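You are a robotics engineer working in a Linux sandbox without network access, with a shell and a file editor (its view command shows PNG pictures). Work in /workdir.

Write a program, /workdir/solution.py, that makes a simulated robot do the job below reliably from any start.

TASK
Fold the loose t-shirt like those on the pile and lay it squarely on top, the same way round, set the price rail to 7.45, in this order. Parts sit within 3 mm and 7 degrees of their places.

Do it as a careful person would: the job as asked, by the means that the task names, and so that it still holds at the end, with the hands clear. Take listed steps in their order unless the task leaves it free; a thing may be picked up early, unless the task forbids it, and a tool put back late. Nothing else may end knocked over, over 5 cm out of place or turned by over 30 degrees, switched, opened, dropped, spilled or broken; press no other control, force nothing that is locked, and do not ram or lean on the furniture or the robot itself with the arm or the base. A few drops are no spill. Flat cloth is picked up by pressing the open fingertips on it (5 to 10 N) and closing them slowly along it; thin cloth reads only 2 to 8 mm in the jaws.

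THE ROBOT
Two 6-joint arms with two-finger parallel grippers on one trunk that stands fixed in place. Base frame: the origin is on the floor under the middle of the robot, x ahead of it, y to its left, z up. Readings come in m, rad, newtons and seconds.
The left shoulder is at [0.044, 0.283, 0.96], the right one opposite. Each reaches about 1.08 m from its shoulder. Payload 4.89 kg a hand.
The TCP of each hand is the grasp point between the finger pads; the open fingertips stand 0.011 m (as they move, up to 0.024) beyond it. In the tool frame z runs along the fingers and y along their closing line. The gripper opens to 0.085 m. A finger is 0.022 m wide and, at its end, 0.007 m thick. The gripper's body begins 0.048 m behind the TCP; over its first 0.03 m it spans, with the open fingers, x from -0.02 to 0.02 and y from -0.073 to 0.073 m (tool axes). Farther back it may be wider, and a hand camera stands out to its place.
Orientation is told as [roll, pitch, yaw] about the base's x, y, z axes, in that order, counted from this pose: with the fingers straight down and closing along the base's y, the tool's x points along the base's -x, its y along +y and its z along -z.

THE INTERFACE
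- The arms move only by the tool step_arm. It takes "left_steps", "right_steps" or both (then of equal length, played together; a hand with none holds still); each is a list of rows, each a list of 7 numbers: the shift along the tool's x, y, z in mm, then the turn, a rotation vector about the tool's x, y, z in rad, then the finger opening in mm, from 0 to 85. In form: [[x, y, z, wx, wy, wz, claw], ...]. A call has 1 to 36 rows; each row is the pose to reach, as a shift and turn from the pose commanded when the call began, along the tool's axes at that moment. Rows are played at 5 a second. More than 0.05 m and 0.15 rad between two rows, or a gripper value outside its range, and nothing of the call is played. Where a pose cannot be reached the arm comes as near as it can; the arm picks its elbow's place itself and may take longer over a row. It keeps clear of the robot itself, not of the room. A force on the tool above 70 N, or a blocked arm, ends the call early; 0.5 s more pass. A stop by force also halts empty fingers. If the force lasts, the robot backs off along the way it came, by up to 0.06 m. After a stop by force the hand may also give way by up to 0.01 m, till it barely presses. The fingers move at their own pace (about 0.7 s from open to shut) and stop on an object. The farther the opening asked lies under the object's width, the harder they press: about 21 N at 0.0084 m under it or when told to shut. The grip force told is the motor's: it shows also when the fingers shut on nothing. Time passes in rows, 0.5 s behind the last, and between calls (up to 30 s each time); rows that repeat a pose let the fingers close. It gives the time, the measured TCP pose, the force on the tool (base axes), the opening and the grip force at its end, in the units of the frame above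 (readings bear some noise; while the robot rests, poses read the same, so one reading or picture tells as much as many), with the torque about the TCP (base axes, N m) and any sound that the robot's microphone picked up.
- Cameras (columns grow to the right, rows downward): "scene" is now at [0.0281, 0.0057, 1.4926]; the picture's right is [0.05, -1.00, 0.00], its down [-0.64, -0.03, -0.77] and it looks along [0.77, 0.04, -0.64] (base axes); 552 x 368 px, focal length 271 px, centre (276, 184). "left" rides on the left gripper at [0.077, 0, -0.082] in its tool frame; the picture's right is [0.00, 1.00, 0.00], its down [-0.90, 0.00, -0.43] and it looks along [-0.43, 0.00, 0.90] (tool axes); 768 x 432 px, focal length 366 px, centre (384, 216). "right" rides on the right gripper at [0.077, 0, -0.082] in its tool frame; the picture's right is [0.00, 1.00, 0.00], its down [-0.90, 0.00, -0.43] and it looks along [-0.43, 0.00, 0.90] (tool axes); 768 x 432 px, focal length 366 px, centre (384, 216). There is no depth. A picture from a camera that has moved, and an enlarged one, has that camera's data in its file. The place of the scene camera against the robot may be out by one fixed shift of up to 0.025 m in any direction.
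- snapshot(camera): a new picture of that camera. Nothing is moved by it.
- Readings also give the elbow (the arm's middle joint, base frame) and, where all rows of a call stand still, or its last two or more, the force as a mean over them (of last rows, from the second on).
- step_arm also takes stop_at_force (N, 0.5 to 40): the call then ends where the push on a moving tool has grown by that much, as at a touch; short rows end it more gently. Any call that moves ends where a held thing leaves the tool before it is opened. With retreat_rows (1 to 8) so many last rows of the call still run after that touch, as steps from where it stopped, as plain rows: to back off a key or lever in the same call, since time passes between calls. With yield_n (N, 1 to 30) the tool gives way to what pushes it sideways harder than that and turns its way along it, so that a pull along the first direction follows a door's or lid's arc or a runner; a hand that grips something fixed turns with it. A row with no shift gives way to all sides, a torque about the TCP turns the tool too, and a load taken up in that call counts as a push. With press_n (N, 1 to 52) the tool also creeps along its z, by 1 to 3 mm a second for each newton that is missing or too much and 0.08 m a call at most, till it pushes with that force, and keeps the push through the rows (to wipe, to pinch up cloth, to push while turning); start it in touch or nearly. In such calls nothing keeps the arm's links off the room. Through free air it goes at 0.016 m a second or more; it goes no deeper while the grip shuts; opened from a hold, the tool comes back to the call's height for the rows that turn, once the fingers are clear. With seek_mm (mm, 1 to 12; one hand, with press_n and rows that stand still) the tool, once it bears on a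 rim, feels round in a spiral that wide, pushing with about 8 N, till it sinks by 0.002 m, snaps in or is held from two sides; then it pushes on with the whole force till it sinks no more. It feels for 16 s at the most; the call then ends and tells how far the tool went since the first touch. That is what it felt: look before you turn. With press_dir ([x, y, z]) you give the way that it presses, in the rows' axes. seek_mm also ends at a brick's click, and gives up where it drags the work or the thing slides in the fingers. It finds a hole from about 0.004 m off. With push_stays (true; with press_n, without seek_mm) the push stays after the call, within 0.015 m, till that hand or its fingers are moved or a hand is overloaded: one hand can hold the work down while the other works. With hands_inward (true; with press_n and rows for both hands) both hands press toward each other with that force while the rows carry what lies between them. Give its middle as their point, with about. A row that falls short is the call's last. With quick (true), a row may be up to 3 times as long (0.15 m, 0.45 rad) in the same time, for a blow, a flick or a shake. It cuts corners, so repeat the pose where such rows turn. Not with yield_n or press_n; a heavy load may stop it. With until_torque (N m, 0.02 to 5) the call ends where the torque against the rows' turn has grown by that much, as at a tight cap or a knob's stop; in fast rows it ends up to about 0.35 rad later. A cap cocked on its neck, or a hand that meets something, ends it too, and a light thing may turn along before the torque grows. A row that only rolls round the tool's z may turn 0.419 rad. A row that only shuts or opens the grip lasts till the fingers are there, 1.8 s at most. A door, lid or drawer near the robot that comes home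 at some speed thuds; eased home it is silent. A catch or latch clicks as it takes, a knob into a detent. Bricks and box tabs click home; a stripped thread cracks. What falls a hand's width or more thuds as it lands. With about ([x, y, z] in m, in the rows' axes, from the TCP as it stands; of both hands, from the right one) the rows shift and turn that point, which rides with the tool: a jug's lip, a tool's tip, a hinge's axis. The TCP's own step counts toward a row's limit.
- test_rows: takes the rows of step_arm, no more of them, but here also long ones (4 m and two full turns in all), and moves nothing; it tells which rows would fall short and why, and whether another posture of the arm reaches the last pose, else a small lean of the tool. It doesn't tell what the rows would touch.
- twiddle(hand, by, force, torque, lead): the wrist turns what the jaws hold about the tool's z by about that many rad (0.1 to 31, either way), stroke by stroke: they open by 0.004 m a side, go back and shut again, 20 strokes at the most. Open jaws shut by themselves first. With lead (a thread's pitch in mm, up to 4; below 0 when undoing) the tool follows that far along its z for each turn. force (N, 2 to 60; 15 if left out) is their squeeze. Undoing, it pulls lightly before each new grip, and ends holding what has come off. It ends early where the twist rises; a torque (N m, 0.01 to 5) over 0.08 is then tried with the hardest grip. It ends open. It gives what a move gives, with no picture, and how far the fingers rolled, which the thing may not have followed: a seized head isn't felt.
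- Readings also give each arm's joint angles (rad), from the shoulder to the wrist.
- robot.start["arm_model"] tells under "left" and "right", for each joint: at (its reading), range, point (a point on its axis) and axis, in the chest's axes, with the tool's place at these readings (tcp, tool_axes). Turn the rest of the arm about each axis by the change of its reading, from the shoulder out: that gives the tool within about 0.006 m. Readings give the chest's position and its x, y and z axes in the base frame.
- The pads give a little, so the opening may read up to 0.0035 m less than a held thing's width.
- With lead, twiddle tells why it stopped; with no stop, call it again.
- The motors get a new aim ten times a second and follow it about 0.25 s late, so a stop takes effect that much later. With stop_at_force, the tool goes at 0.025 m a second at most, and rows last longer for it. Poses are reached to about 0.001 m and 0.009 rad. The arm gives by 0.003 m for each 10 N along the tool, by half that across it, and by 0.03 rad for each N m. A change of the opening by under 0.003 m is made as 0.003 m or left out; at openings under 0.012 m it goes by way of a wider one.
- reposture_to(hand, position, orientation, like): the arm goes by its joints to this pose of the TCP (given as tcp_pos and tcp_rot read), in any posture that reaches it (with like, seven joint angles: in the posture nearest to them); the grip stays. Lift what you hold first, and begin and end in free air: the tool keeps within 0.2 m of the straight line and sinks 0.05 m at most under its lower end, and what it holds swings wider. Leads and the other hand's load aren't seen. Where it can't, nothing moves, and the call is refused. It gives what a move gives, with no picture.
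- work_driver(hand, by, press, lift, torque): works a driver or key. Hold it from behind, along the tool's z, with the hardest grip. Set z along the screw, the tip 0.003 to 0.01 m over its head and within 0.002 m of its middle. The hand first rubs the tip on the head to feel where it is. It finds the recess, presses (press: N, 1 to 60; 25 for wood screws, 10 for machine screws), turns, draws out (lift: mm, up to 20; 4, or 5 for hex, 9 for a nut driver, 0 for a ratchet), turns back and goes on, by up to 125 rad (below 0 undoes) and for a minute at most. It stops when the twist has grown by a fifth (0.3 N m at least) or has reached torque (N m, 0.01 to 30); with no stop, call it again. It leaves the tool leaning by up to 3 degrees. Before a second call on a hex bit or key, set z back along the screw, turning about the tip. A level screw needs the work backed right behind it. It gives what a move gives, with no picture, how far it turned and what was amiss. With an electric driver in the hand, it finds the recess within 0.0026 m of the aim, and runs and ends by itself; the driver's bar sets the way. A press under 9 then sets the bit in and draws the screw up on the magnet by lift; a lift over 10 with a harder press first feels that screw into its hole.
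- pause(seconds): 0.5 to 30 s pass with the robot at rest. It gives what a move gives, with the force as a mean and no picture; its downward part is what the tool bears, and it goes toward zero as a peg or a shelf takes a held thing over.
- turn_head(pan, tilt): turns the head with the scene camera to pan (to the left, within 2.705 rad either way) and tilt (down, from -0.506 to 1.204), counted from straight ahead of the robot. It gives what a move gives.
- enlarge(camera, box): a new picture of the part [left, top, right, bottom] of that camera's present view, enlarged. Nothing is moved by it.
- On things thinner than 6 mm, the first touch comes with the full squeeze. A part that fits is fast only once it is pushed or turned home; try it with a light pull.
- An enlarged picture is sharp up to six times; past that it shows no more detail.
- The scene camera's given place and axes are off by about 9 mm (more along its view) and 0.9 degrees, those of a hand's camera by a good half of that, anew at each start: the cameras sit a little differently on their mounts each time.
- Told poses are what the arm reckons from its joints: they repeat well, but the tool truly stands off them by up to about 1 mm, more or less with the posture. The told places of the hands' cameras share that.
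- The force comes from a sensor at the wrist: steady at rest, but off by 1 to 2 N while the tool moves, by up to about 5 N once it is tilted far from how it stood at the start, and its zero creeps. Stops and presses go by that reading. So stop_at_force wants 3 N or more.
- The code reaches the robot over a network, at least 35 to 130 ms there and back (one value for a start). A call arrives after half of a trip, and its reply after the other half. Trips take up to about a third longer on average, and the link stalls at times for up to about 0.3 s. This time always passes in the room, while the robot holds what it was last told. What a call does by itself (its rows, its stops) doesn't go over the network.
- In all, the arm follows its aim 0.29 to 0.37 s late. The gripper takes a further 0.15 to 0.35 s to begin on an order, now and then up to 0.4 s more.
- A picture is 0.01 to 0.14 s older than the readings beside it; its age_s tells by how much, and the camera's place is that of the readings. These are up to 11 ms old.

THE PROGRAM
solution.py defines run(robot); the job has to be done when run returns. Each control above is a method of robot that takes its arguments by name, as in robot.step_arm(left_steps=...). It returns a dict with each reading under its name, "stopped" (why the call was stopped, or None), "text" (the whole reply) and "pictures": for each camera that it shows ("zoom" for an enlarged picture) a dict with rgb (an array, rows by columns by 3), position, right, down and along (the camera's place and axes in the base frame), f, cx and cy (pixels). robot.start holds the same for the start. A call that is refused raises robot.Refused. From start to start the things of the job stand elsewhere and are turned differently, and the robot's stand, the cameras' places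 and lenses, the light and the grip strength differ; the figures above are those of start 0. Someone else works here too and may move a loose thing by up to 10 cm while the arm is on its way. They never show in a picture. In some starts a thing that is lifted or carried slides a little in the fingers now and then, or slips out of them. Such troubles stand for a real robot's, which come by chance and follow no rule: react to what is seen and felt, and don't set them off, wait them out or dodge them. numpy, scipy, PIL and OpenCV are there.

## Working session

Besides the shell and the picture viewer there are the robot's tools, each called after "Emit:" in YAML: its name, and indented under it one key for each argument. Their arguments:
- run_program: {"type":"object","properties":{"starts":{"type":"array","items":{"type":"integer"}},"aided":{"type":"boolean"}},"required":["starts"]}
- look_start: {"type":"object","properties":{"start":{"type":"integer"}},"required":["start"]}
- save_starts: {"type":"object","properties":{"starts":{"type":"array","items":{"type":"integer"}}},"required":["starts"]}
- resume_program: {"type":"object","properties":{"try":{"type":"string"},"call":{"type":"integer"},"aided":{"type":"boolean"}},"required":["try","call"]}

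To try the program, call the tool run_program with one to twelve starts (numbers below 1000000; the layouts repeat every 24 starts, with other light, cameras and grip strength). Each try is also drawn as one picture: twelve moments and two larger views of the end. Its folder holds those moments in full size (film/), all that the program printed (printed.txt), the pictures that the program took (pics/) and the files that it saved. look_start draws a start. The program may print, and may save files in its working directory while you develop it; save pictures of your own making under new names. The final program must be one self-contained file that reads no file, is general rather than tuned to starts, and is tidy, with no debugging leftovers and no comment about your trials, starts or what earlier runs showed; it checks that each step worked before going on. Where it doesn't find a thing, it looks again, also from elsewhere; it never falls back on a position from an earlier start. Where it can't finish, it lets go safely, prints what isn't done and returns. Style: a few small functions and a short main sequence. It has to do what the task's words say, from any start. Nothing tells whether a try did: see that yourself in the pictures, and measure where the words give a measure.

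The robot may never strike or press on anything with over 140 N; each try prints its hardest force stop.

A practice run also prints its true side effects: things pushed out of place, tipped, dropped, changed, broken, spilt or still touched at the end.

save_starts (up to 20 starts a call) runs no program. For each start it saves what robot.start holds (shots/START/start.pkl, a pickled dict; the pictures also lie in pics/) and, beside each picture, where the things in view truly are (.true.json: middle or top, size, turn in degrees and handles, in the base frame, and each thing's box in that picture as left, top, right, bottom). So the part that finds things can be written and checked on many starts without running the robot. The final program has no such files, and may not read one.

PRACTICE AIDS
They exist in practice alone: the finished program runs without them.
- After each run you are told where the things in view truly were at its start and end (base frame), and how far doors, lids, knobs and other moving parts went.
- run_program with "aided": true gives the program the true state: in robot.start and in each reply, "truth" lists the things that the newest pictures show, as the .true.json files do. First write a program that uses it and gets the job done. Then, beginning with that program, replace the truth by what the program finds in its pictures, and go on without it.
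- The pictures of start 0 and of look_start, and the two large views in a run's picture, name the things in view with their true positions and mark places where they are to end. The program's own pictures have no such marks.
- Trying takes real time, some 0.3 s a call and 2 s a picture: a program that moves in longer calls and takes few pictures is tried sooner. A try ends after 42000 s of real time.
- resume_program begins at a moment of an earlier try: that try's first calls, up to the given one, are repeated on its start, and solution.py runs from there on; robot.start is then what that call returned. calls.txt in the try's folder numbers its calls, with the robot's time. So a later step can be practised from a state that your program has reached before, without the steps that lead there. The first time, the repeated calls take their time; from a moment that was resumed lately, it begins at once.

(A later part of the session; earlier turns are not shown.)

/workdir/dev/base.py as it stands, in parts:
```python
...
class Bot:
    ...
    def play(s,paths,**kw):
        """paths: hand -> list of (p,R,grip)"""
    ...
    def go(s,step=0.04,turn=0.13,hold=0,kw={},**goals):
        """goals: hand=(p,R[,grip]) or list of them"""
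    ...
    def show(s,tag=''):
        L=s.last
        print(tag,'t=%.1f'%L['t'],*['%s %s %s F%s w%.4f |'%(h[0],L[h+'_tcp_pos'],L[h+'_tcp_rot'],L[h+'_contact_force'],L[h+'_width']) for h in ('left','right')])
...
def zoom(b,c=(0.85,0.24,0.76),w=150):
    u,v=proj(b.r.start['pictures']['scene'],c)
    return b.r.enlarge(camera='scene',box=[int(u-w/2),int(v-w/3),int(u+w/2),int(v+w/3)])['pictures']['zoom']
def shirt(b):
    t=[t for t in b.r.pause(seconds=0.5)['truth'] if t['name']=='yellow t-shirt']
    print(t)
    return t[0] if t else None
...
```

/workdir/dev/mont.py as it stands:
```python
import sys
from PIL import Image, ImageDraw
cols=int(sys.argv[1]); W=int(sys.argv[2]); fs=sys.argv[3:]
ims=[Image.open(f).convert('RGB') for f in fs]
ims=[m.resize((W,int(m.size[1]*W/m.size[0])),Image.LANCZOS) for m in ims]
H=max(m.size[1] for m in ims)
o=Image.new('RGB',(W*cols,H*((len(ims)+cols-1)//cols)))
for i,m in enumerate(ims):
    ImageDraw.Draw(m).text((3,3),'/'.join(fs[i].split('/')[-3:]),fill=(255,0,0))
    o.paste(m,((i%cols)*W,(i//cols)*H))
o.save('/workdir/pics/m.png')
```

View /workdir/pics/m.png

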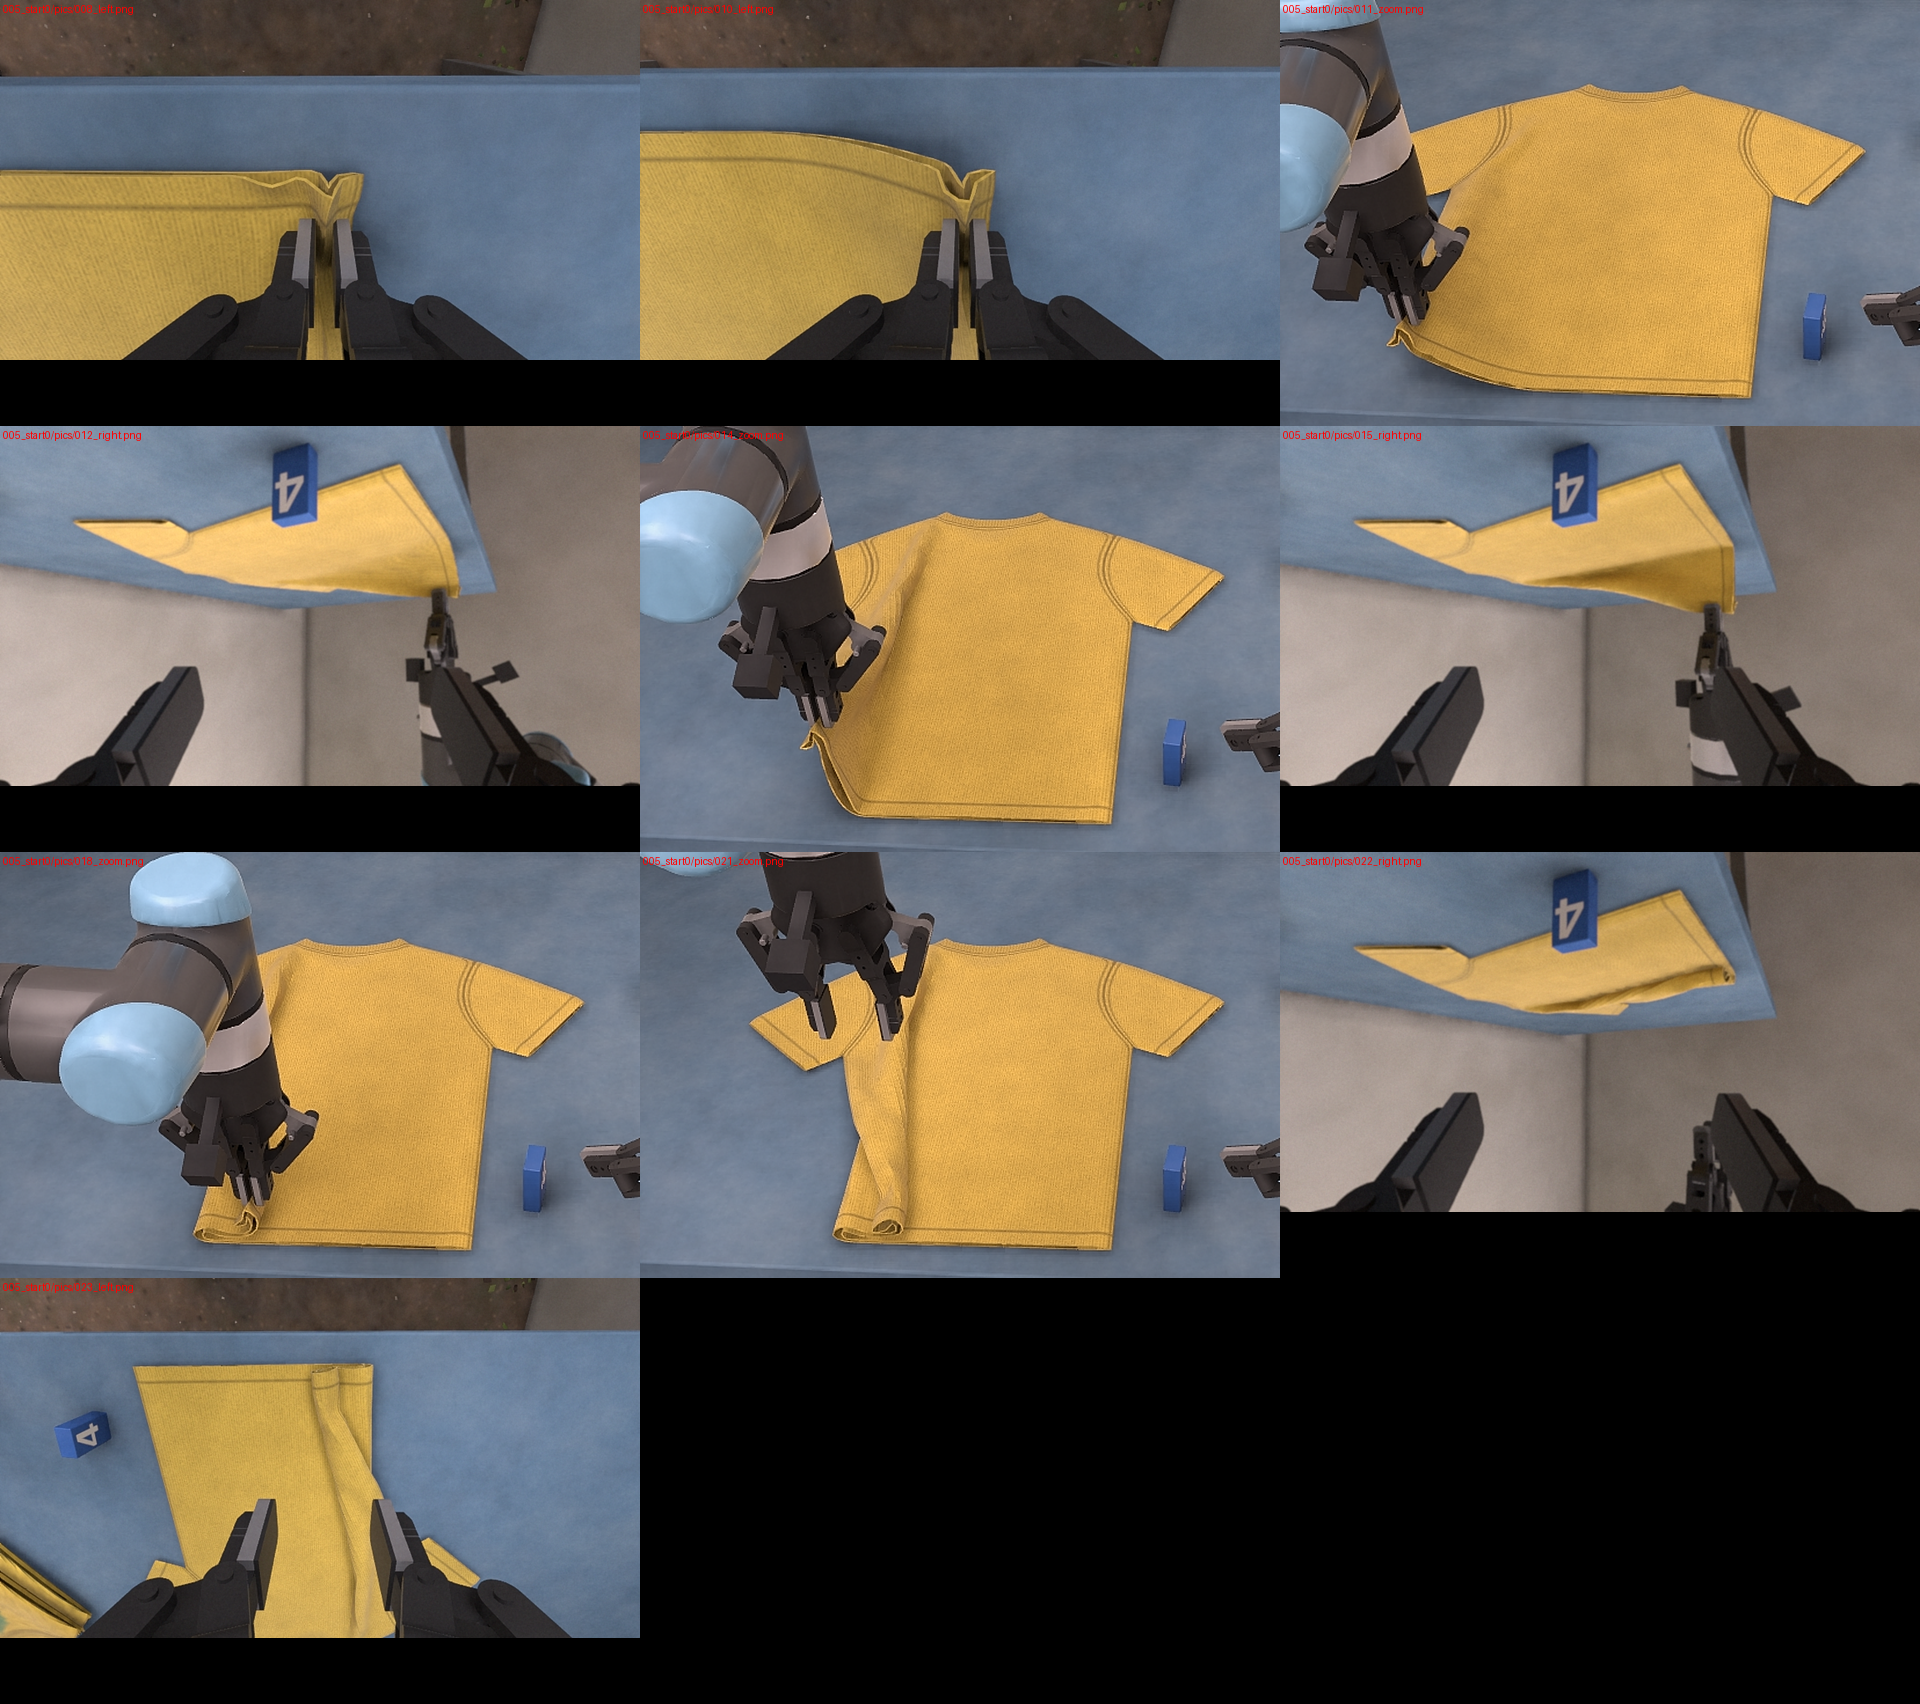

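```bash
cd /workdir; which gcc g++ cc clang tcc; python3 -c "import numba" ; python3 --version; cat > dev/off.py <<'EOF'
import json,pickle,numpy as np,cv2
def truth(i):
    th={}
    for c in ('left','right','scene'):
        for t in json.load(open(f'/workdir/shots/{i}/pics/000_{c}.true.json'))['things']:
            th.setdefault(t['name'],{}).update(t)
    return th
def start(i): return pickle.load(open(f'/workdir/shots/{i}/start.pkl','rb'))
def load(f):
    d=json.load(open(f[:-4]+'.json')); d={k:(np.array(v) if isinstance(v,list) else v) for k,v in d.items()}
    d['rgb']=cv2.imread(f)[:,:,::-1].copy(); return d
def proj(pic,P):
    d=np.asarray(P,float)-pic['position']; z=d@pic['along']
    return np.stack([pic['cx']+pic['f']*(d@pic['right'])/z,pic['cy']+pic['f']*(d@pic['down'])/z],-1)
def ortho(pic,z,x0,x1,y0,y1,res=0.002):
    X,Y=np.meshgrid(np.arange(x1,x0,-res),np.arange(y1,y0,-res),indexing='ij')
    uv=proj(pic,np.stack([X,Y,np.full_like(X,z)],-1)).astype(np.float32)-0.5
    return cv2.remap(pic['rgb'],uv[...,0],uv[...,1],cv2.INTER_LINEAR)
def grid(im,x0,x1,y0,y1,res,step=0.1):
    im=im.copy()
    for x in np.arange(np.ceil(x0/step)*step,x1,step):
        r=int(round((x1-x)/res)); im[r:r+1,::3]=255; cv2.putText(im,'%.2f'%x,(0,r),0,0.35,(255,0,0))
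    for y in np.arange(np.ceil(y0/step)*step,y1,step):
        c=int(round((y1-y)/res)); im[::3,c:c+1]=255; cv2.putText(im,'%.2f'%y,(c,10),0,0.35,(255,0,0))
    return im
EOF
python3 - <<'EOF'
import sys; sys.path.insert(0,'dev')
from off import *
ims=[]
for i in range(24):
    p=start(i)['pictures']['scene']; th=truth(i)
    a=(0.5,1.3,-0.6,0.7)
    im=grid(ortho(p,0.745,*a,res=0.003),*a,0.003)
    for c in th['yellow t-shirt']['corners']: cv2.circle(im,(int((a[3]-c[1])/.003),int((a[1]-c[0])/.003)),3,(255,0,255))
    cv2.putText(im,str(i),(30,40),0,0.8,(255,255,255),2)
    ims.append(im)
    print(i,[n for n in th if 'fold' in n], th.get('folded yellow t-shirt'))
cv2.imwrite('pics/m.png',np.vstack([np.hstack(ims[k:k+4]) for k in range(0,24,4)])[:,:,::-1])
EOF
```

```text
Python 3.13.15
0 [] None
1 [] None
2 [] None
3 [] None
4 [] None
5 ['folded yellow t-shirt'] {'name': 'folded yellow t-shirt', 'centre': [0.948, -0.241, 0.75], 'size': [0.189, 0.229, 0.021], 'yaw': -86.0, 'tilt': 0, 'foot_top_z': [0.738, 0.762], 'box': [310, 152, 359, 182]}
6 [] None
7 ['folded yellow t-shirt'] {'name': 'folded yellow t-shirt', 'centre': [0.92, -0.1, 0.75], 'size': [0.189, 0.229, 0.021], 'yaw': -96.0, 'tilt': 0, 'foot_top_z': [0.738, 0.762], 'box': [311, 146, 353, 181]}
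8 ['folded yellow t-shirt'] {'name': 'folded yellow t-shirt', 'centre': [0.914, -0.281, 0.75], 'size': [0.189, 0.229, 0.021], 'yaw': -78.0, 'tilt': 0, 'foot_top_z': [0.738, 0.762], 'box': [320, 152, 369, 179]}
9 [] None
10 [] None
11 [] None
12 [] None
13 [] None
14 [] None
15 ['folded yellow t-shirt'] {'name': 'folded yellow t-shirt', 'centre': [0.923, -0.108, 0.75], 'size': [0.189, 0.229, 0.021], 'yaw': -89.0, 'tilt': 0, 'foot_top_z': [0.738, 0.762], 'box': [296, 169, 342, 201]}
16 [] None
17 [] None
18 ['folded yellow t-shirt'] {'name': 'folded yellow t-shirt', 'centre': [0.967, -0.267, 0.75], 'size': [0.189, 0.229, 0.021], 'yaw': -124.0, 'tilt': 0, 'foot_top_z': [0.738, 0.762], 'box': [300, 198, 356, 222]}
19 [] None
20 [] None
21 ['folded yellow t-shirt'] {'name': 'folded yellow t-shirt', 'centre': [0.896, -0.158, 0.75], 'size': [0.189, 0.229, 0.021], 'yaw': -97.0, 'tilt': 0, 'foot_top_z': [0.738, 0.762], 'box': [343, 195, 389, 236]}
22 ['folded yellow t-shirt'] {'name': 'folded yellow t-shirt', 'centre': [0.897, -0.325, 0.771], 'size': [0.189, 0.229, 0.021], 'yaw': -93.0, 'tilt': 0, 'foot_top_z': [0.761, 0.782], 'box': [306, 166, 344, 192]}
23 [] Nonewhich: no gcc in (/usr/local/sbin:/usr/local/bin:/usr/sbin:/usr/bin:/sbin:/bin)
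which: no g++ in (/usr/local/sbin:/usr/local/bin:/usr/sbin:/usr/bin:/sbin:/bin)
which: no cc in (/usr/local/sbin:/usr/local/bin:/usr/sbin:/usr/bin:/sbin:/bin)
which: no clang in (/usr/local/sbin:/usr/local/bin:/usr/sbin:/usr/bin:/sbin:/bin)
which: no tcc in (/usr/local/sbin:/usr/local/bin:/usr/sbin:/usr/bin:/sbin:/bin)
Traceback (most recent call last):
  File "<string>", line 1, in <module>
    import numba
ModuleNotFoundError: No module named 'numba'
```

View /workdir/pics/m.png

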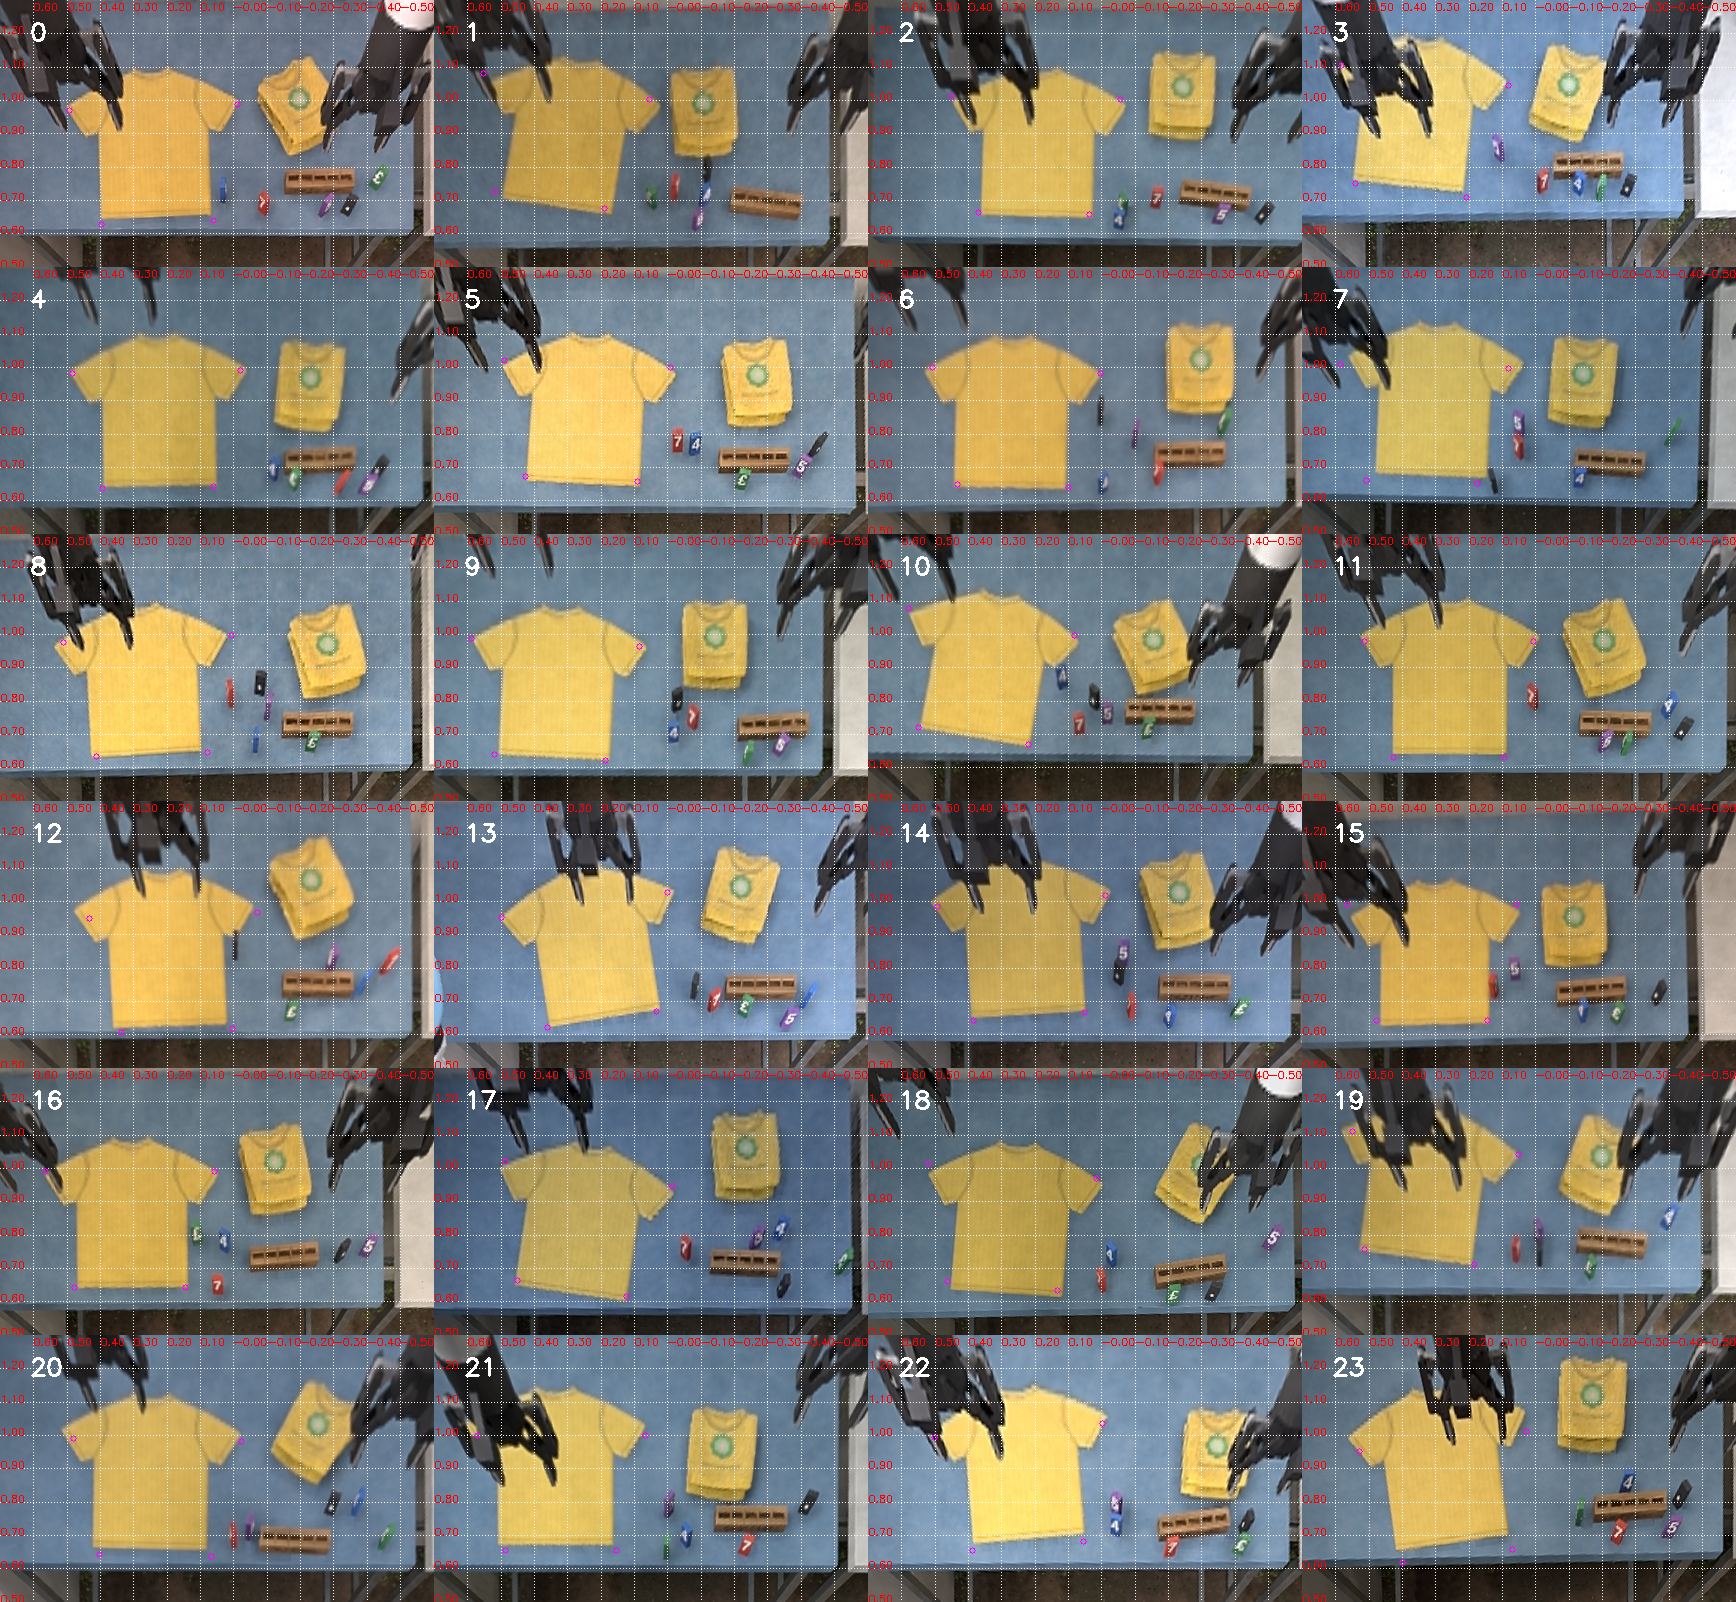

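```bash
cd /workdir; cat > dev/kin.py <<'EOF'
import pickle,numpy as np
from scipy.spatial.transform import Rotation as Rot
from scipy.optimize import least_squares
M=pickle.load(open('/workdir/shots/0/start.pkl','rb'))['arm_model']
R0=np.diag([-1.,1.,-1.])
J=[0,1,3,4,5,6]
def rot(roll=0,pitch=0,yaw=0): return Rot.from_euler('xyz',[roll,pitch,yaw]).as_matrix()@R0
def fk(h,q,pts=False):
    m=M[h]; R=np.eye(3); t=np.zeros(3); P=[]
    for j,a in zip(J,q):
        p=np.array(m['point'][j]); P.append(R@p+t+[0,0,.96])
        r=Rot.from_rotvec(np.array(m['axis'][j])*(a-m['at'][j])).as_matrix()
        t=R@(p-r@p)+t; R=R@r
    out=R@m['tcp']+t+[0,0,.96], R@np.array(m['tool_axes']).T
    return (*out,P) if pts else out
def ik(h,p,R,q0=None):
    m=M[h]; q0=np.array(m['at'])[J] if q0 is None else q0
    lo,hi=np.array(m['range'])[J].T
    def f(q):
        a,b=fk(h,q); return np.r_[a-p,0.25*Rot.from_matrix(R.T@b).as_rotvec()]
    s=least_squares(f,np.clip(q0,lo+1e-4,hi-1e-4),bounds=(lo,hi)); return s.x,np.linalg.norm(s.fun)
def lean(heading,tilt,spin=0):
    return Rot.from_euler('z',heading).as_matrix()@Rot.from_euler('y',-tilt).as_matrix()@Rot.from_euler('z',spin).as_matrix()@R0
if __name__=='__main__':
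    np.set_printoptions(precision=2,suppress=True)
    d=np.radians
    for h,p,hd,t in [('right',(.65,.39,.76),55,35),('right',(.65,.39,.76),45,45),('right',(.65,.39,.76),0,45),('right',(.65,.39,.76),90,45),('right',(.65,.45,.76),55,45),('right',(.65,.47,.76),55,50),('right',(.65,.25,.76),0,0),
        ('left',(1.0,-.03,.76),-25,45),('left',(1.02,-.01,.76),-25,45),('left',(1.0,.0,.76),-25,30),('left',(1.09,.56,.76),20,45),
        ('right',(.59,.25,.75),0,90),('right',(.59,.25,.75),0,70),('right',(.59,.33,.75),0,90),('right',(.59,.15,.75),0,90),
        ('right',(1.12,-.2,1.0),0,70),('right',(1.10,-.2,1.0),0,60),('right',(.82,.15,.77),90,20),('right',(.82,.25,.77),90,30),('right',(.82,.25,.77),45,35),('right',(.4,.15,.77),90,20)]:
        q,e=ik(h,np.array(p),lean(d(hd),d(t))); print(h,p,hd,t,q,'err %.3f'%e)
EOF
python3 dev/kin.py
```

```text
right (0.65, 0.39, 0.76) 55 35 [ 0.78  1.33  0.66  2.6   1.47 -0.15] err 0.000
right (0.65, 0.39, 0.76) 45 45 [0.81 1.34 0.76 2.89 1.59 0.02] err 0.000
right (0.65, 0.39, 0.76) 0 45 [0.95 1.65 0.03 2.22 2.18 0.77] err 0.002
right (0.65, 0.39, 0.76) 90 45 [ 0.67  1.38  0.62  2.55  0.98 -0.73] err 0.000
right (0.65, 0.45, 0.76) 55 45 [ 0.82  1.53  0.35  2.66  1.48 -0.1 ] err 0.000
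right (0.65, 0.47, 0.76) 55 50 [ 0.84  1.69  0.06  2.62  1.48 -0.08] err 0.000
right (0.65, 0.25, 0.76) 0 0 [0.7  1.24 0.57 1.82 1.57 0.7 ] err 0.000
left (1.0, -0.03, 0.76) -25 45 [ 0.29  1.48  0.46  2.71  1.47 -0.1 ] err 0.000
left (1.02, -0.01, 0.76) -25 45 [ 0.27  1.53  0.34  2.65  1.45 -0.12] err 0.000
left (1.0, 0.0, 0.76) -25 30 [ 0.27  1.52  0.2   2.24  1.49 -0.14] err 0.000
left (1.09, 0.56, 0.76) 20 45 [-0.25  1.49  0.43  2.7   1.64  0.07] err 0.000
right (0.59, 0.25, 0.75) 0 90 [0.98 1.69 0.6  3.86 2.55 0.  ] err 0.000
right (0.59, 0.25, 0.75) 0 70 [0.96 1.36 1.08 3.44 2.45 0.46] err 0.000
right (0.59, 0.33, 0.75) 0 90 [1.03 1.92 0.03 3.43 2.56 0.08] err 0.020
right (0.59, 0.15, 0.75) 0 90 [0.89 1.51 1.1  4.18 2.46 0.  ] err 0.000
right (1.12, -0.2, 1.0) 0 70 [0.1  1.51 0.05 2.78 1.67 0.03] err 0.000
right (1.1, -0.2, 1.0) 0 60 [0.1  1.29 0.39 2.72 1.66 0.05] err 0.000
right (0.82, 0.15, 0.77) 90 20 [ 0.42  1.31  0.48  1.94  1.25 -1.13] err 0.000
right (0.82, 0.25, 0.77) 90 30 [ 0.48  1.57  0.03  1.89  1.11 -1.02] err 0.011
right (0.82, 0.25, 0.77) 45 35 [ 0.56  1.36  0.58  2.53  1.44 -0.19] err 0.000
right (0.4, 0.15, 0.77) 90 20 [ 0.73  0.66  1.88  2.78  1.31 -0.81] err 0.000
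```

Emit:
save_starts:
  starts: [24,48,72]

```text
shots/24: start.pkl, pics/000_scene.true.json, pics/000_right.true.json, pics/000_left.true.json
shots/48: start.pkl, pics/000_scene.true.json, pics/000_right.true.json, pics/000_left.true.json
shots/72: start.pkl, pics/000_scene.true.json, pics/000_right.true.json, pics/000_left.true.json
```

```bash
cd /workdir; python3 - <<'EOF'
import sys; sys.path.insert(0,'dev')
from off import *
for i in (0,24,48,72):
    s=start(i); print(i,s['pictures']['scene']['f'],s['pictures']['left']['f'],s['left_tcp_pos'],truth(i)['yellow t-shirt']['own_corners'],truth(i)['red seven tile']['centre'])
p=load('runs/004_start0/pics/003_left.png')
a=(0.6,1.12,-0.05,0.55)
cv2.imwrite('pics/m.png',grid(ortho(p,0.743,*a,res=0.0006),*a,0.0006,0.05)[:,:,::-1])
EOF
```

```text
0 271.0 365.5 [0.5097, 0.234, 1.082] [[0.639, 0.061, 0.742], [0.627, 0.394, 0.742], [0.97, 0.492, 0.743], [0.988, -0.012, 0.743]] [0.65, -0.094, 0.766]
24 209.4 365.5 [0.54, 0.1505, 1.0466] [[0.639, 0.061, 0.742], [0.627, 0.394, 0.742], [0.97, 0.492, 0.743], [0.988, -0.012, 0.743]] [0.65, -0.094, 0.766]
48 211.0 365.5 [0.6111, 0.1902, 1.037] [[0.639, 0.061, 0.742], [0.627, 0.394, 0.742], [0.97, 0.492, 0.743], [0.988, -0.012, 0.743]] [0.65, -0.094, 0.766]
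72 226.8 365.5 [0.5167, 0.2174, 1.0589] [[0.639, 0.061, 0.742], [0.627, 0.394, 0.742], [0.97, 0.492, 0.743], [0.988, -0.012, 0.743]] [0.65, -0.094, 0.766]
```

View /workdir/pics/m.png

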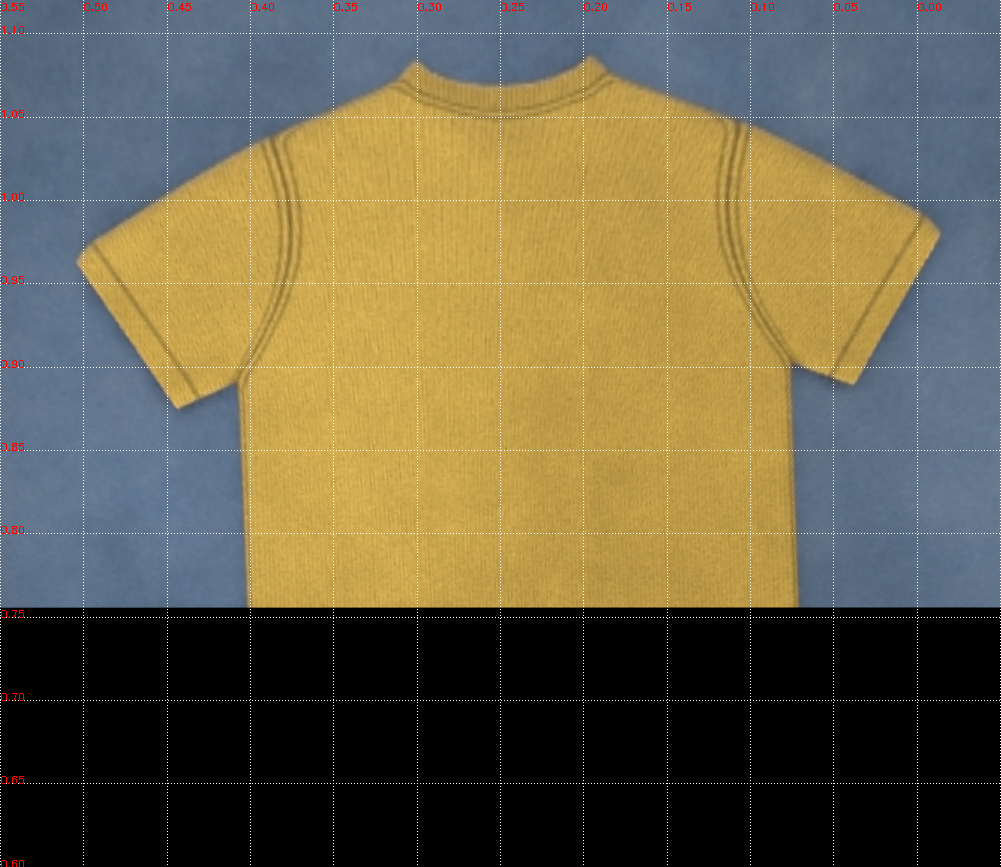

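```bash
cd /workdir; cat >> dev/base.py <<'EOF'
TABLE=0.74
BASE={'left':np.array([0.06,0.42]),'right':np.array([0.06,-0.42])}
def lean(heading,tilt,spin=0):
    return Rot.from_euler('z',heading).as_matrix()@Rot.from_euler('y',-tilt).as_matrix()@Rot.from_euler('z',spin).as_matrix()@R0
def tcp_for(c,R):
    """TCP for lowest fingertip point at c"""
    return np.asarray(c,float)-R@[0.010*np.clip(-R[2,0]*3,-1,1),0,0.0235]
class Frame:
    def __init__(s,o,a): s.o=np.array(o[:2],float); s.a=a; s.u=np.array([np.cos(a),np.sin(a)]); s.v=np.array([-np.sin(a),np.cos(a)])
    def __call__(s,u,v,h=0): return np.array([*(s.o+u*s.u+v*s.v),TABLE+h])
def pinch2(b,G,op,shift=None,n=3,deeper=0.0005,h0=0.0):
    """G: hand->(contact point,R)"""
    b.go(**{h:[(tcp_for(c+[0,0,0.09],R),R,op),(tcp_for(c+[0,0,0.012+h0],R),R)] for h,(c,R) in G.items()})
    for h,(c,R) in G.items():
        b.go(step=0.002,kw=dict(stop_at_force=3),**{h:(tcp_for(c+[0,0,-0.004],R),R)}); b.show('touch')
    P={}
    for h in G:
        p,R=b.cmd[h]; s=np.zeros(3) if shift is None else shift[h]
        F=b.last[h+'_contact_force'][2]
        p=p-[0,0,deeper+0.0003*5]
        P[h]=[(p,R,op)]+[(p+s*(i+1)/n+[0,0,0.0015*(i+1)/n*op/30],R,op*(1-(i+1)/n)) for i in range(n)]
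        P[h]+=[P[h][-1]]*3
    b.play(P); b.show('shut')
EOF
cat > dev/e3.py <<'EOF'
def run(robot):
    b=Bot(robot); T=time.time(); d=np.radians
    var={271:0,209:1,211:2,227:3}[round(robot.start['pictures']['scene']['f'])]
    S=Frame((0.633,0.2275),d(2.0))
    s=-1
    Rl=lean(d(-28),d(36))
    cuff=np.array([-0.52,0.854]); nrm=np.array([*(cuff[0]*S.u+s*cuff[1]*S.v),0])
    if var==0:
        op=34; inn=0.003; sh=0.017; Rr=lean(S.a,0)
    elif var==1:
        op=24; inn=0.014; sh=0.006; Rr=lean(S.a,0)
    else:
        op=24; inn=0.006; sh=0.0; Rr=lean(S.a+d(90),0)
    il,sl=(inn,sh) if var<2 else (0.008,0.012)
    gl=np.array([0.325,0.250])-cuff*il; gr=np.array([0.016 if var<2 else 0.02,0.1665-inn])
    G={'left':(S(gl[0],s*gl[1]),Rl),'right':(S(gr[0],s*gr[1]),Rr)}
    pinch2(b,G,op,shift={'left':-nrm*sl,'right':-s*sh*np.array([*S.v,0])})
    print(time.time()-T)
    robot.snapshot(camera='left'); robot.snapshot(camera='right')
    gl=gl-cuff*sl; gr=gr-[0,sh]
    fold=0.094
    P={'left':[],'right':[]}
    N=16
    for i in range(1,N+1):
        th=np.pi*i/N
        for h,g in (('left',gl),('right',gr)):
            dd=g[1]-fold
            v=fold+dd*np.cos(th)+0.004*i/N; hh=0.85*dd*np.sin(th)+0.012*i/N
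            R=G[h][1]
            if h=='left': R=lean(d(-28+28*i/N),d(36-8*i/N))
            P[h].append((tcp_for(S(g[0],s*v,hh+0.002),R),R,0))
    b.play({h:p[:8] for h,p in P.items()}); b.show('mid')
    zoom(b); robot.snapshot(camera='left'); robot.snapshot(camera='right')
    b.play({h:p[8:] for h,p in P.items()}); b.show('end')
    zoom(b); robot.snapshot(camera='right')
    b.play({h:[(*b.cmd[h],30)]*3+[(b.cmd[h][0]+[0,0,0.02*k],b.cmd[h][1],30) for k in (1,2,4)] for h in P})
    b.go(left=([0.88,0.24,1.12],lean(0,0.35),85),right=([0.55,-0.1,0.95],rot()))
    zoom(b); robot.snapshot(camera='left')
    print(time.time()-T)
EOF
cat dev/base.py dev/e3.py > solution.py
```

```text
(no output)
```

Emit:
run_program:
  starts: [0,24,48]

```text
start 0: the program crashed; ended at 32 s after 13 calls; force stops 0; side effects: shop tee is still touched; picture: runs/007_start0/film.png
truly, at the start (base frame, m): yellow t-shirt middle [0.864, 0.236, 0.742], its own corners (two of the hem, then the upper outer ends) [[0.639, 0.061, 0.742], [0.627, 0.394, 0.742], [0.97, 0.492, 0.743], [0.988, -0.012, 0.743]], the middle of its top edge [1.067, 0.243, 0.742], 100% lying open; price rail middle [0.727, -0.258, 0.753], turned -89.0 degrees; green pound tile middle [0.725, -0.429, 0.766], turned 48.0 degrees; red seven tile middle [0.65, -0.094, 0.766], turned -138.0 degrees; black point tile middle [0.646, -0.343, 0.766], turned -120.0 degrees; blue four tile middle [0.689, 0.025, 0.766], turned 173.0 degrees; purple five tile middle [0.644, -0.275, 0.766], turned 133.0 degrees
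truly, at the end (base frame, m): yellow t-shirt middle [0.865, 0.234, 0.743], its own corners (two of the hem, then the upper outer ends) [[0.639, 0.061, 0.742], [0.628, 0.393, 0.742], [0.971, 0.49, 0.742], [0.983, -0.001, 0.76]], the middle of its top edge [1.067, 0.241, 0.742], 100% lying open; price rail middle [0.727, -0.258, 0.753], turned -89.0 degrees; red seven tile middle [0.65, -0.094, 0.766], turned -138.0 degrees; blue four tile middle [0.689, 0.025, 0.766], turned 173.0 degrees; folded yellow t-shirt middle [0.948, -0.196, 0.771], turned -59.0 degrees; folded yellow t-shirt middle [0.944, -0.198, 0.75], turned -61.0 degrees
STOP stopped in row 15 (left hand): the arm was blocked (arm near the other arm); the commanded pose is now the measured one
STOP stopped in row 35 (left hand): the force on the tool changed by as much as was asked; the commanded pose now lies on the row's line, as far along as the tool got
touch t=19.1 l [0.9614, -0.0046, 0.7671] [0.0, -0.628, -0.487] F[-0.3, -1.8, 0.8] w0.0337 | r [0.636, 0.0268, 0.8786] [-0.003, 0.005, 0.028] F[-0.1, 0.2, -0.4] w0.0337 |
touch t=28.5 l [0.9603, -0.0043, 0.7667] [0.0, -0.628, -0.489] F[0.1, -1.5, 2.3] w0.0341 | r [0.6463, 0.0499, 0.8064] [-0.003, 0.005, 0.028] F[0.4, 0.3, 0.3] w0.0337 |
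shut t=30.6 l [0.9687, 0.0091, 0.7675] [0.003, -0.632, -0.49] F[-1.2, -3.2, 3.9] w0.0015 | r [0.6457, 0.0665, 0.8066] [-0.004, 0.005, 0.032] F[0.1, 0.3, -0.2] w0.0000 |
103.64064836502075
mid t=31.8 l [0.9709, 0.0114, 0.7894] [-0.004, -0.623, -0.461] F[-0.5, -1.9, -1.1] w0.0015 | r [0.6489, 0.0726, 0.7945] [0.002, 0.0, 0.038] F[0.6, 0.5, -0.5] w0.0000 |
Traceback (most recent call last):
  File "solution.py", line 124, in run
    b.play({h:p[8:] for h,p in P.items()}); b.show('end')
    ~~~~~~^^^^^^^^^^^^^^^^^^^^^^^^^^^^^^^^
  File "solution.py", line 23, in play
    s.last=s.r.step_arm(**a,**kw)
           ~~~~~~~~~~~~^^^^^^^^^^
Refused: row 1 steps farther than a row can; nothing moved

start 24: the program crashed; ended at 34 s after 14 calls; force stops 0; side effects: shop tee is still touched; picture: runs/007_start24/film.png
truly, at the start (base frame, m): yellow t-shirt middle [0.864, 0.236, 0.742], its own corners (two of the hem, then the upper outer ends) [[0.639, 0.061, 0.742], [0.627, 0.394, 0.742], [0.97, 0.492, 0.743], [0.988, -0.012, 0.743]], the middle of its top edge [1.067, 0.243, 0.742], 100% lying open; price rail middle [0.727, -0.258, 0.753], turned -89.0 degrees; green pound tile middle [0.725, -0.429, 0.766], turned 48.0 degrees; red seven tile middle [0.65, -0.094, 0.766], turned -138.0 degrees; black point tile middle [0.646, -0.343, 0.766], turned -120.0 degrees; blue four tile middle [0.689, 0.025, 0.766], turned 173.0 degrees; purple five tile middle [0.644, -0.275, 0.766], turned 133.0 degrees; folded yellow t-shirt middle [0.948, -0.196, 0.771], turned -59.0 degrees; folded yellow t-shirt middle [0.944, -0.198, 0.75], turned -61.0 degrees
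truly, at the end (base frame, m): yellow t-shirt middle [0.866, 0.235, 0.744], its own corners (two of the hem, then the upper outer ends) [[0.64, 0.06, 0.742], [0.628, 0.392, 0.742], [0.97, 0.491, 0.742], [0.996, -0.002, 0.774]], the middle of its top edge [1.067, 0.242, 0.742], 100% lying open; price rail middle [0.727, -0.258, 0.753], turned -89.0 degrees; red seven tile middle [0.65, -0.094, 0.766], turned -138.0 degrees; blue four tile middle [0.689, 0.025, 0.766], turned 173.0 degrees; folded yellow t-shirt middle [0.948, -0.196, 0.771], turned -59.0 degrees; folded yellow t-shirt middle [0.944, -0.198, 0.75], turned -61.0 degrees
STOP stopped in row 13 (left hand): the arm was blocked (arm near the other arm); the commanded pose is now the measured one
STOP stopped in row 3 (left hand): the force on the tool changed by as much as was asked; the commanded pose now lies on the row's line, as far along as the tool got
touch t=20.2 l [0.9653, 0.0045, 0.7676] [-0.007, -0.622, -0.482] F[-0.2, 0.5, 0.4] w0.0241 | r [0.6396, 0.0258, 0.8766] [-0.004, 0.003, 0.03] F[0.0, 0.2, 0.2] w0.0245 |
touch t=30.5 l [0.9651, 0.0045, 0.7675] [-0.002, -0.63, -0.484] F[0.2, 0.6, 0.7] w0.0241 | r [0.6494, 0.0575, 0.7994] [-0.004, 0.004, 0.03] F[-0.1, -0.2, 0.0] w0.0245 |
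shut t=32.6 l [0.9674, 0.0102, 0.767] [0.002, -0.63, -0.487] F[0.1, 0.7, 1.4] w0.0027 | r [0.6482, 0.0639, 0.7979] [-0.004, 0.004, 0.03] F[-0.5, -0.5, -0.5] w0.0000 |
117.4385313987732
mid t=33.8 l [0.9705, 0.0118, 0.7894] [0.01, -0.623, -0.466] F[-0.5, 1.0, -2.5] w0.0027 | r [0.6493, 0.0663, 0.7955] [-0.004, 0.004, 0.03] F[-0.3, -0.2, -0.3] w0.0000 |
Traceback (most recent call last):
  File "solution.py", line 124, in run
    b.play({h:p[8:] for h,p in P.items()}); b.show('end')
    ~~~~~~^^^^^^^^^^^^^^^^^^^^^^^^^^^^^^^^
  File "solution.py", line 23, in play
    s.last=s.r.step_arm(**a,**kw)
           ~~~~~~~~~~~~^^^^^^^^^^
Refused: row 1 steps farther than a row can; nothing moved

start 48: the program ran to its end; ended at 21 s after 17 calls; force stops 0; side effects: none; picture: runs/007_start48/film.png
truly, at the start (base frame, m): yellow t-shirt middle [0.864, 0.236, 0.742], its own corners (two of the hem, then the upper outer ends) [[0.639, 0.061, 0.742], [0.627, 0.394, 0.742], [0.97, 0.492, 0.743], [0.988, -0.012, 0.743]], the middle of its top edge [1.067, 0.243, 0.742], 100% lying open; price rail middle [0.727, -0.258, 0.753], turned -89.0 degrees; green pound tile middle [0.725, -0.429, 0.766], turned 48.0 degrees; red seven tile middle [0.65, -0.094, 0.766], turned -138.0 degrees; black point tile middle [0.646, -0.343, 0.766], turned -120.0 degrees; blue four tile middle [0.689, 0.025, 0.766], turned 173.0 degrees; purple five tile middle [0.644, -0.275, 0.766], turned 133.0 degrees; folded yellow t-shirt middle [0.948, -0.196, 0.771], turned -59.0 degrees; folded yellow t-shirt middle [0.944, -0.198, 0.75], turned -61.0 degrees
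truly, at the end (base frame, m): yellow t-shirt middle [0.86, 0.267, 0.745], its own corners (two of the hem, then the upper outer ends) [[0.645, 0.196, 0.756], [0.626, 0.393, 0.742], [0.971, 0.49, 0.742], [0.968, 0.273, 0.758]], the middle of its top edge [1.062, 0.238, 0.742], 79% lying open; price rail middle [0.727, -0.258, 0.753], turned -89.0 degrees; green pound tile middle [0.725, -0.429, 0.766], turned 48.0 degrees; red seven tile middle [0.65, -0.094, 0.766], turned -138.0 degrees; black point tile middle [0.646, -0.343, 0.766], turned -120.0 degrees; blue four tile middle [0.689, 0.025, 0.766], turned 173.0 degrees; purple five tile middle [0.644, -0.275, 0.766], turned 133.0 degrees; folded yellow t-shirt middle [0.948, -0.196, 0.771], turned -59.0 degrees; folded yellow t-shirt middle [0.944, -0.198, 0.75], turned -61.0 degrees
STOP stopped in row 7 (left hand): the force on the tool changed by as much as was asked; the commanded pose now lies on the row's line, as far along as the tool got
touch t=5.8 l [0.9654, -0.0013, 0.7682] [0.004, -0.626, -0.492] F[1.0, 1.0, 0.5] w0.0240 | r [0.658, 0.0685, 0.7759] [0.002, -0.002, 1.602] F[-0.1, -0.4, 0.7] w0.0240 |
STOP stopped in row 7 (right hand): the force on the tool changed by as much as was asked; the commanded pose now lies on the row's line, as far along as the tool got
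touch t=7.8 l [0.9653, -0.0013, 0.7683] [0.004, -0.626, -0.492] F[1.1, 0.7, 0.1] w0.0240 | r [0.658, 0.0688, 0.7671] [0.002, -0.002, 1.602] F[-0.7, -0.5, 1.9] w0.0244 |
shut t=9.9 l [0.9711, 0.0095, 0.7682] [0.007, -0.63, -0.496] F[1.6, 0.8, 1.3] w0.0016 | r [0.658, 0.0684, 0.7671] [0.002, -0.005, 1.603] F[-0.1, -0.4, 2.8] w0.0016 |
46.587393045425415
mid t=12.4 l [0.9678, 0.1439, 0.8912] [-0.004, -0.558, -0.245] F[0.5, 0.7, -1.0] w0.0016 | r [0.6566, 0.1322, 0.8279] [0.002, -0.005, 1.603] F[-0.2, -0.5, 0.1] w0.0016 |
end t=15.0 l [0.9649, 0.2801, 0.7794] [-0.005, -0.49, 0.004] F[0.7, 0.7, 0.1] w0.0016 | r [0.6539, 0.1968, 0.777] [0.002, -0.005, 1.603] F[0.1, -0.6, 1.1] w0.0016 |
102.29630303382874
```

```bash
cd /workdir; ls runs; python3 dev/mont.py 5 400 $(for d in $(ls -d runs/* | tail -3); do ls $d/pics/*.png | grep -v 000_; echo $d/film/11*; done)
```

```text
002_start1
004_start0
005_start0
007_start0
007_start24
007_start48
```

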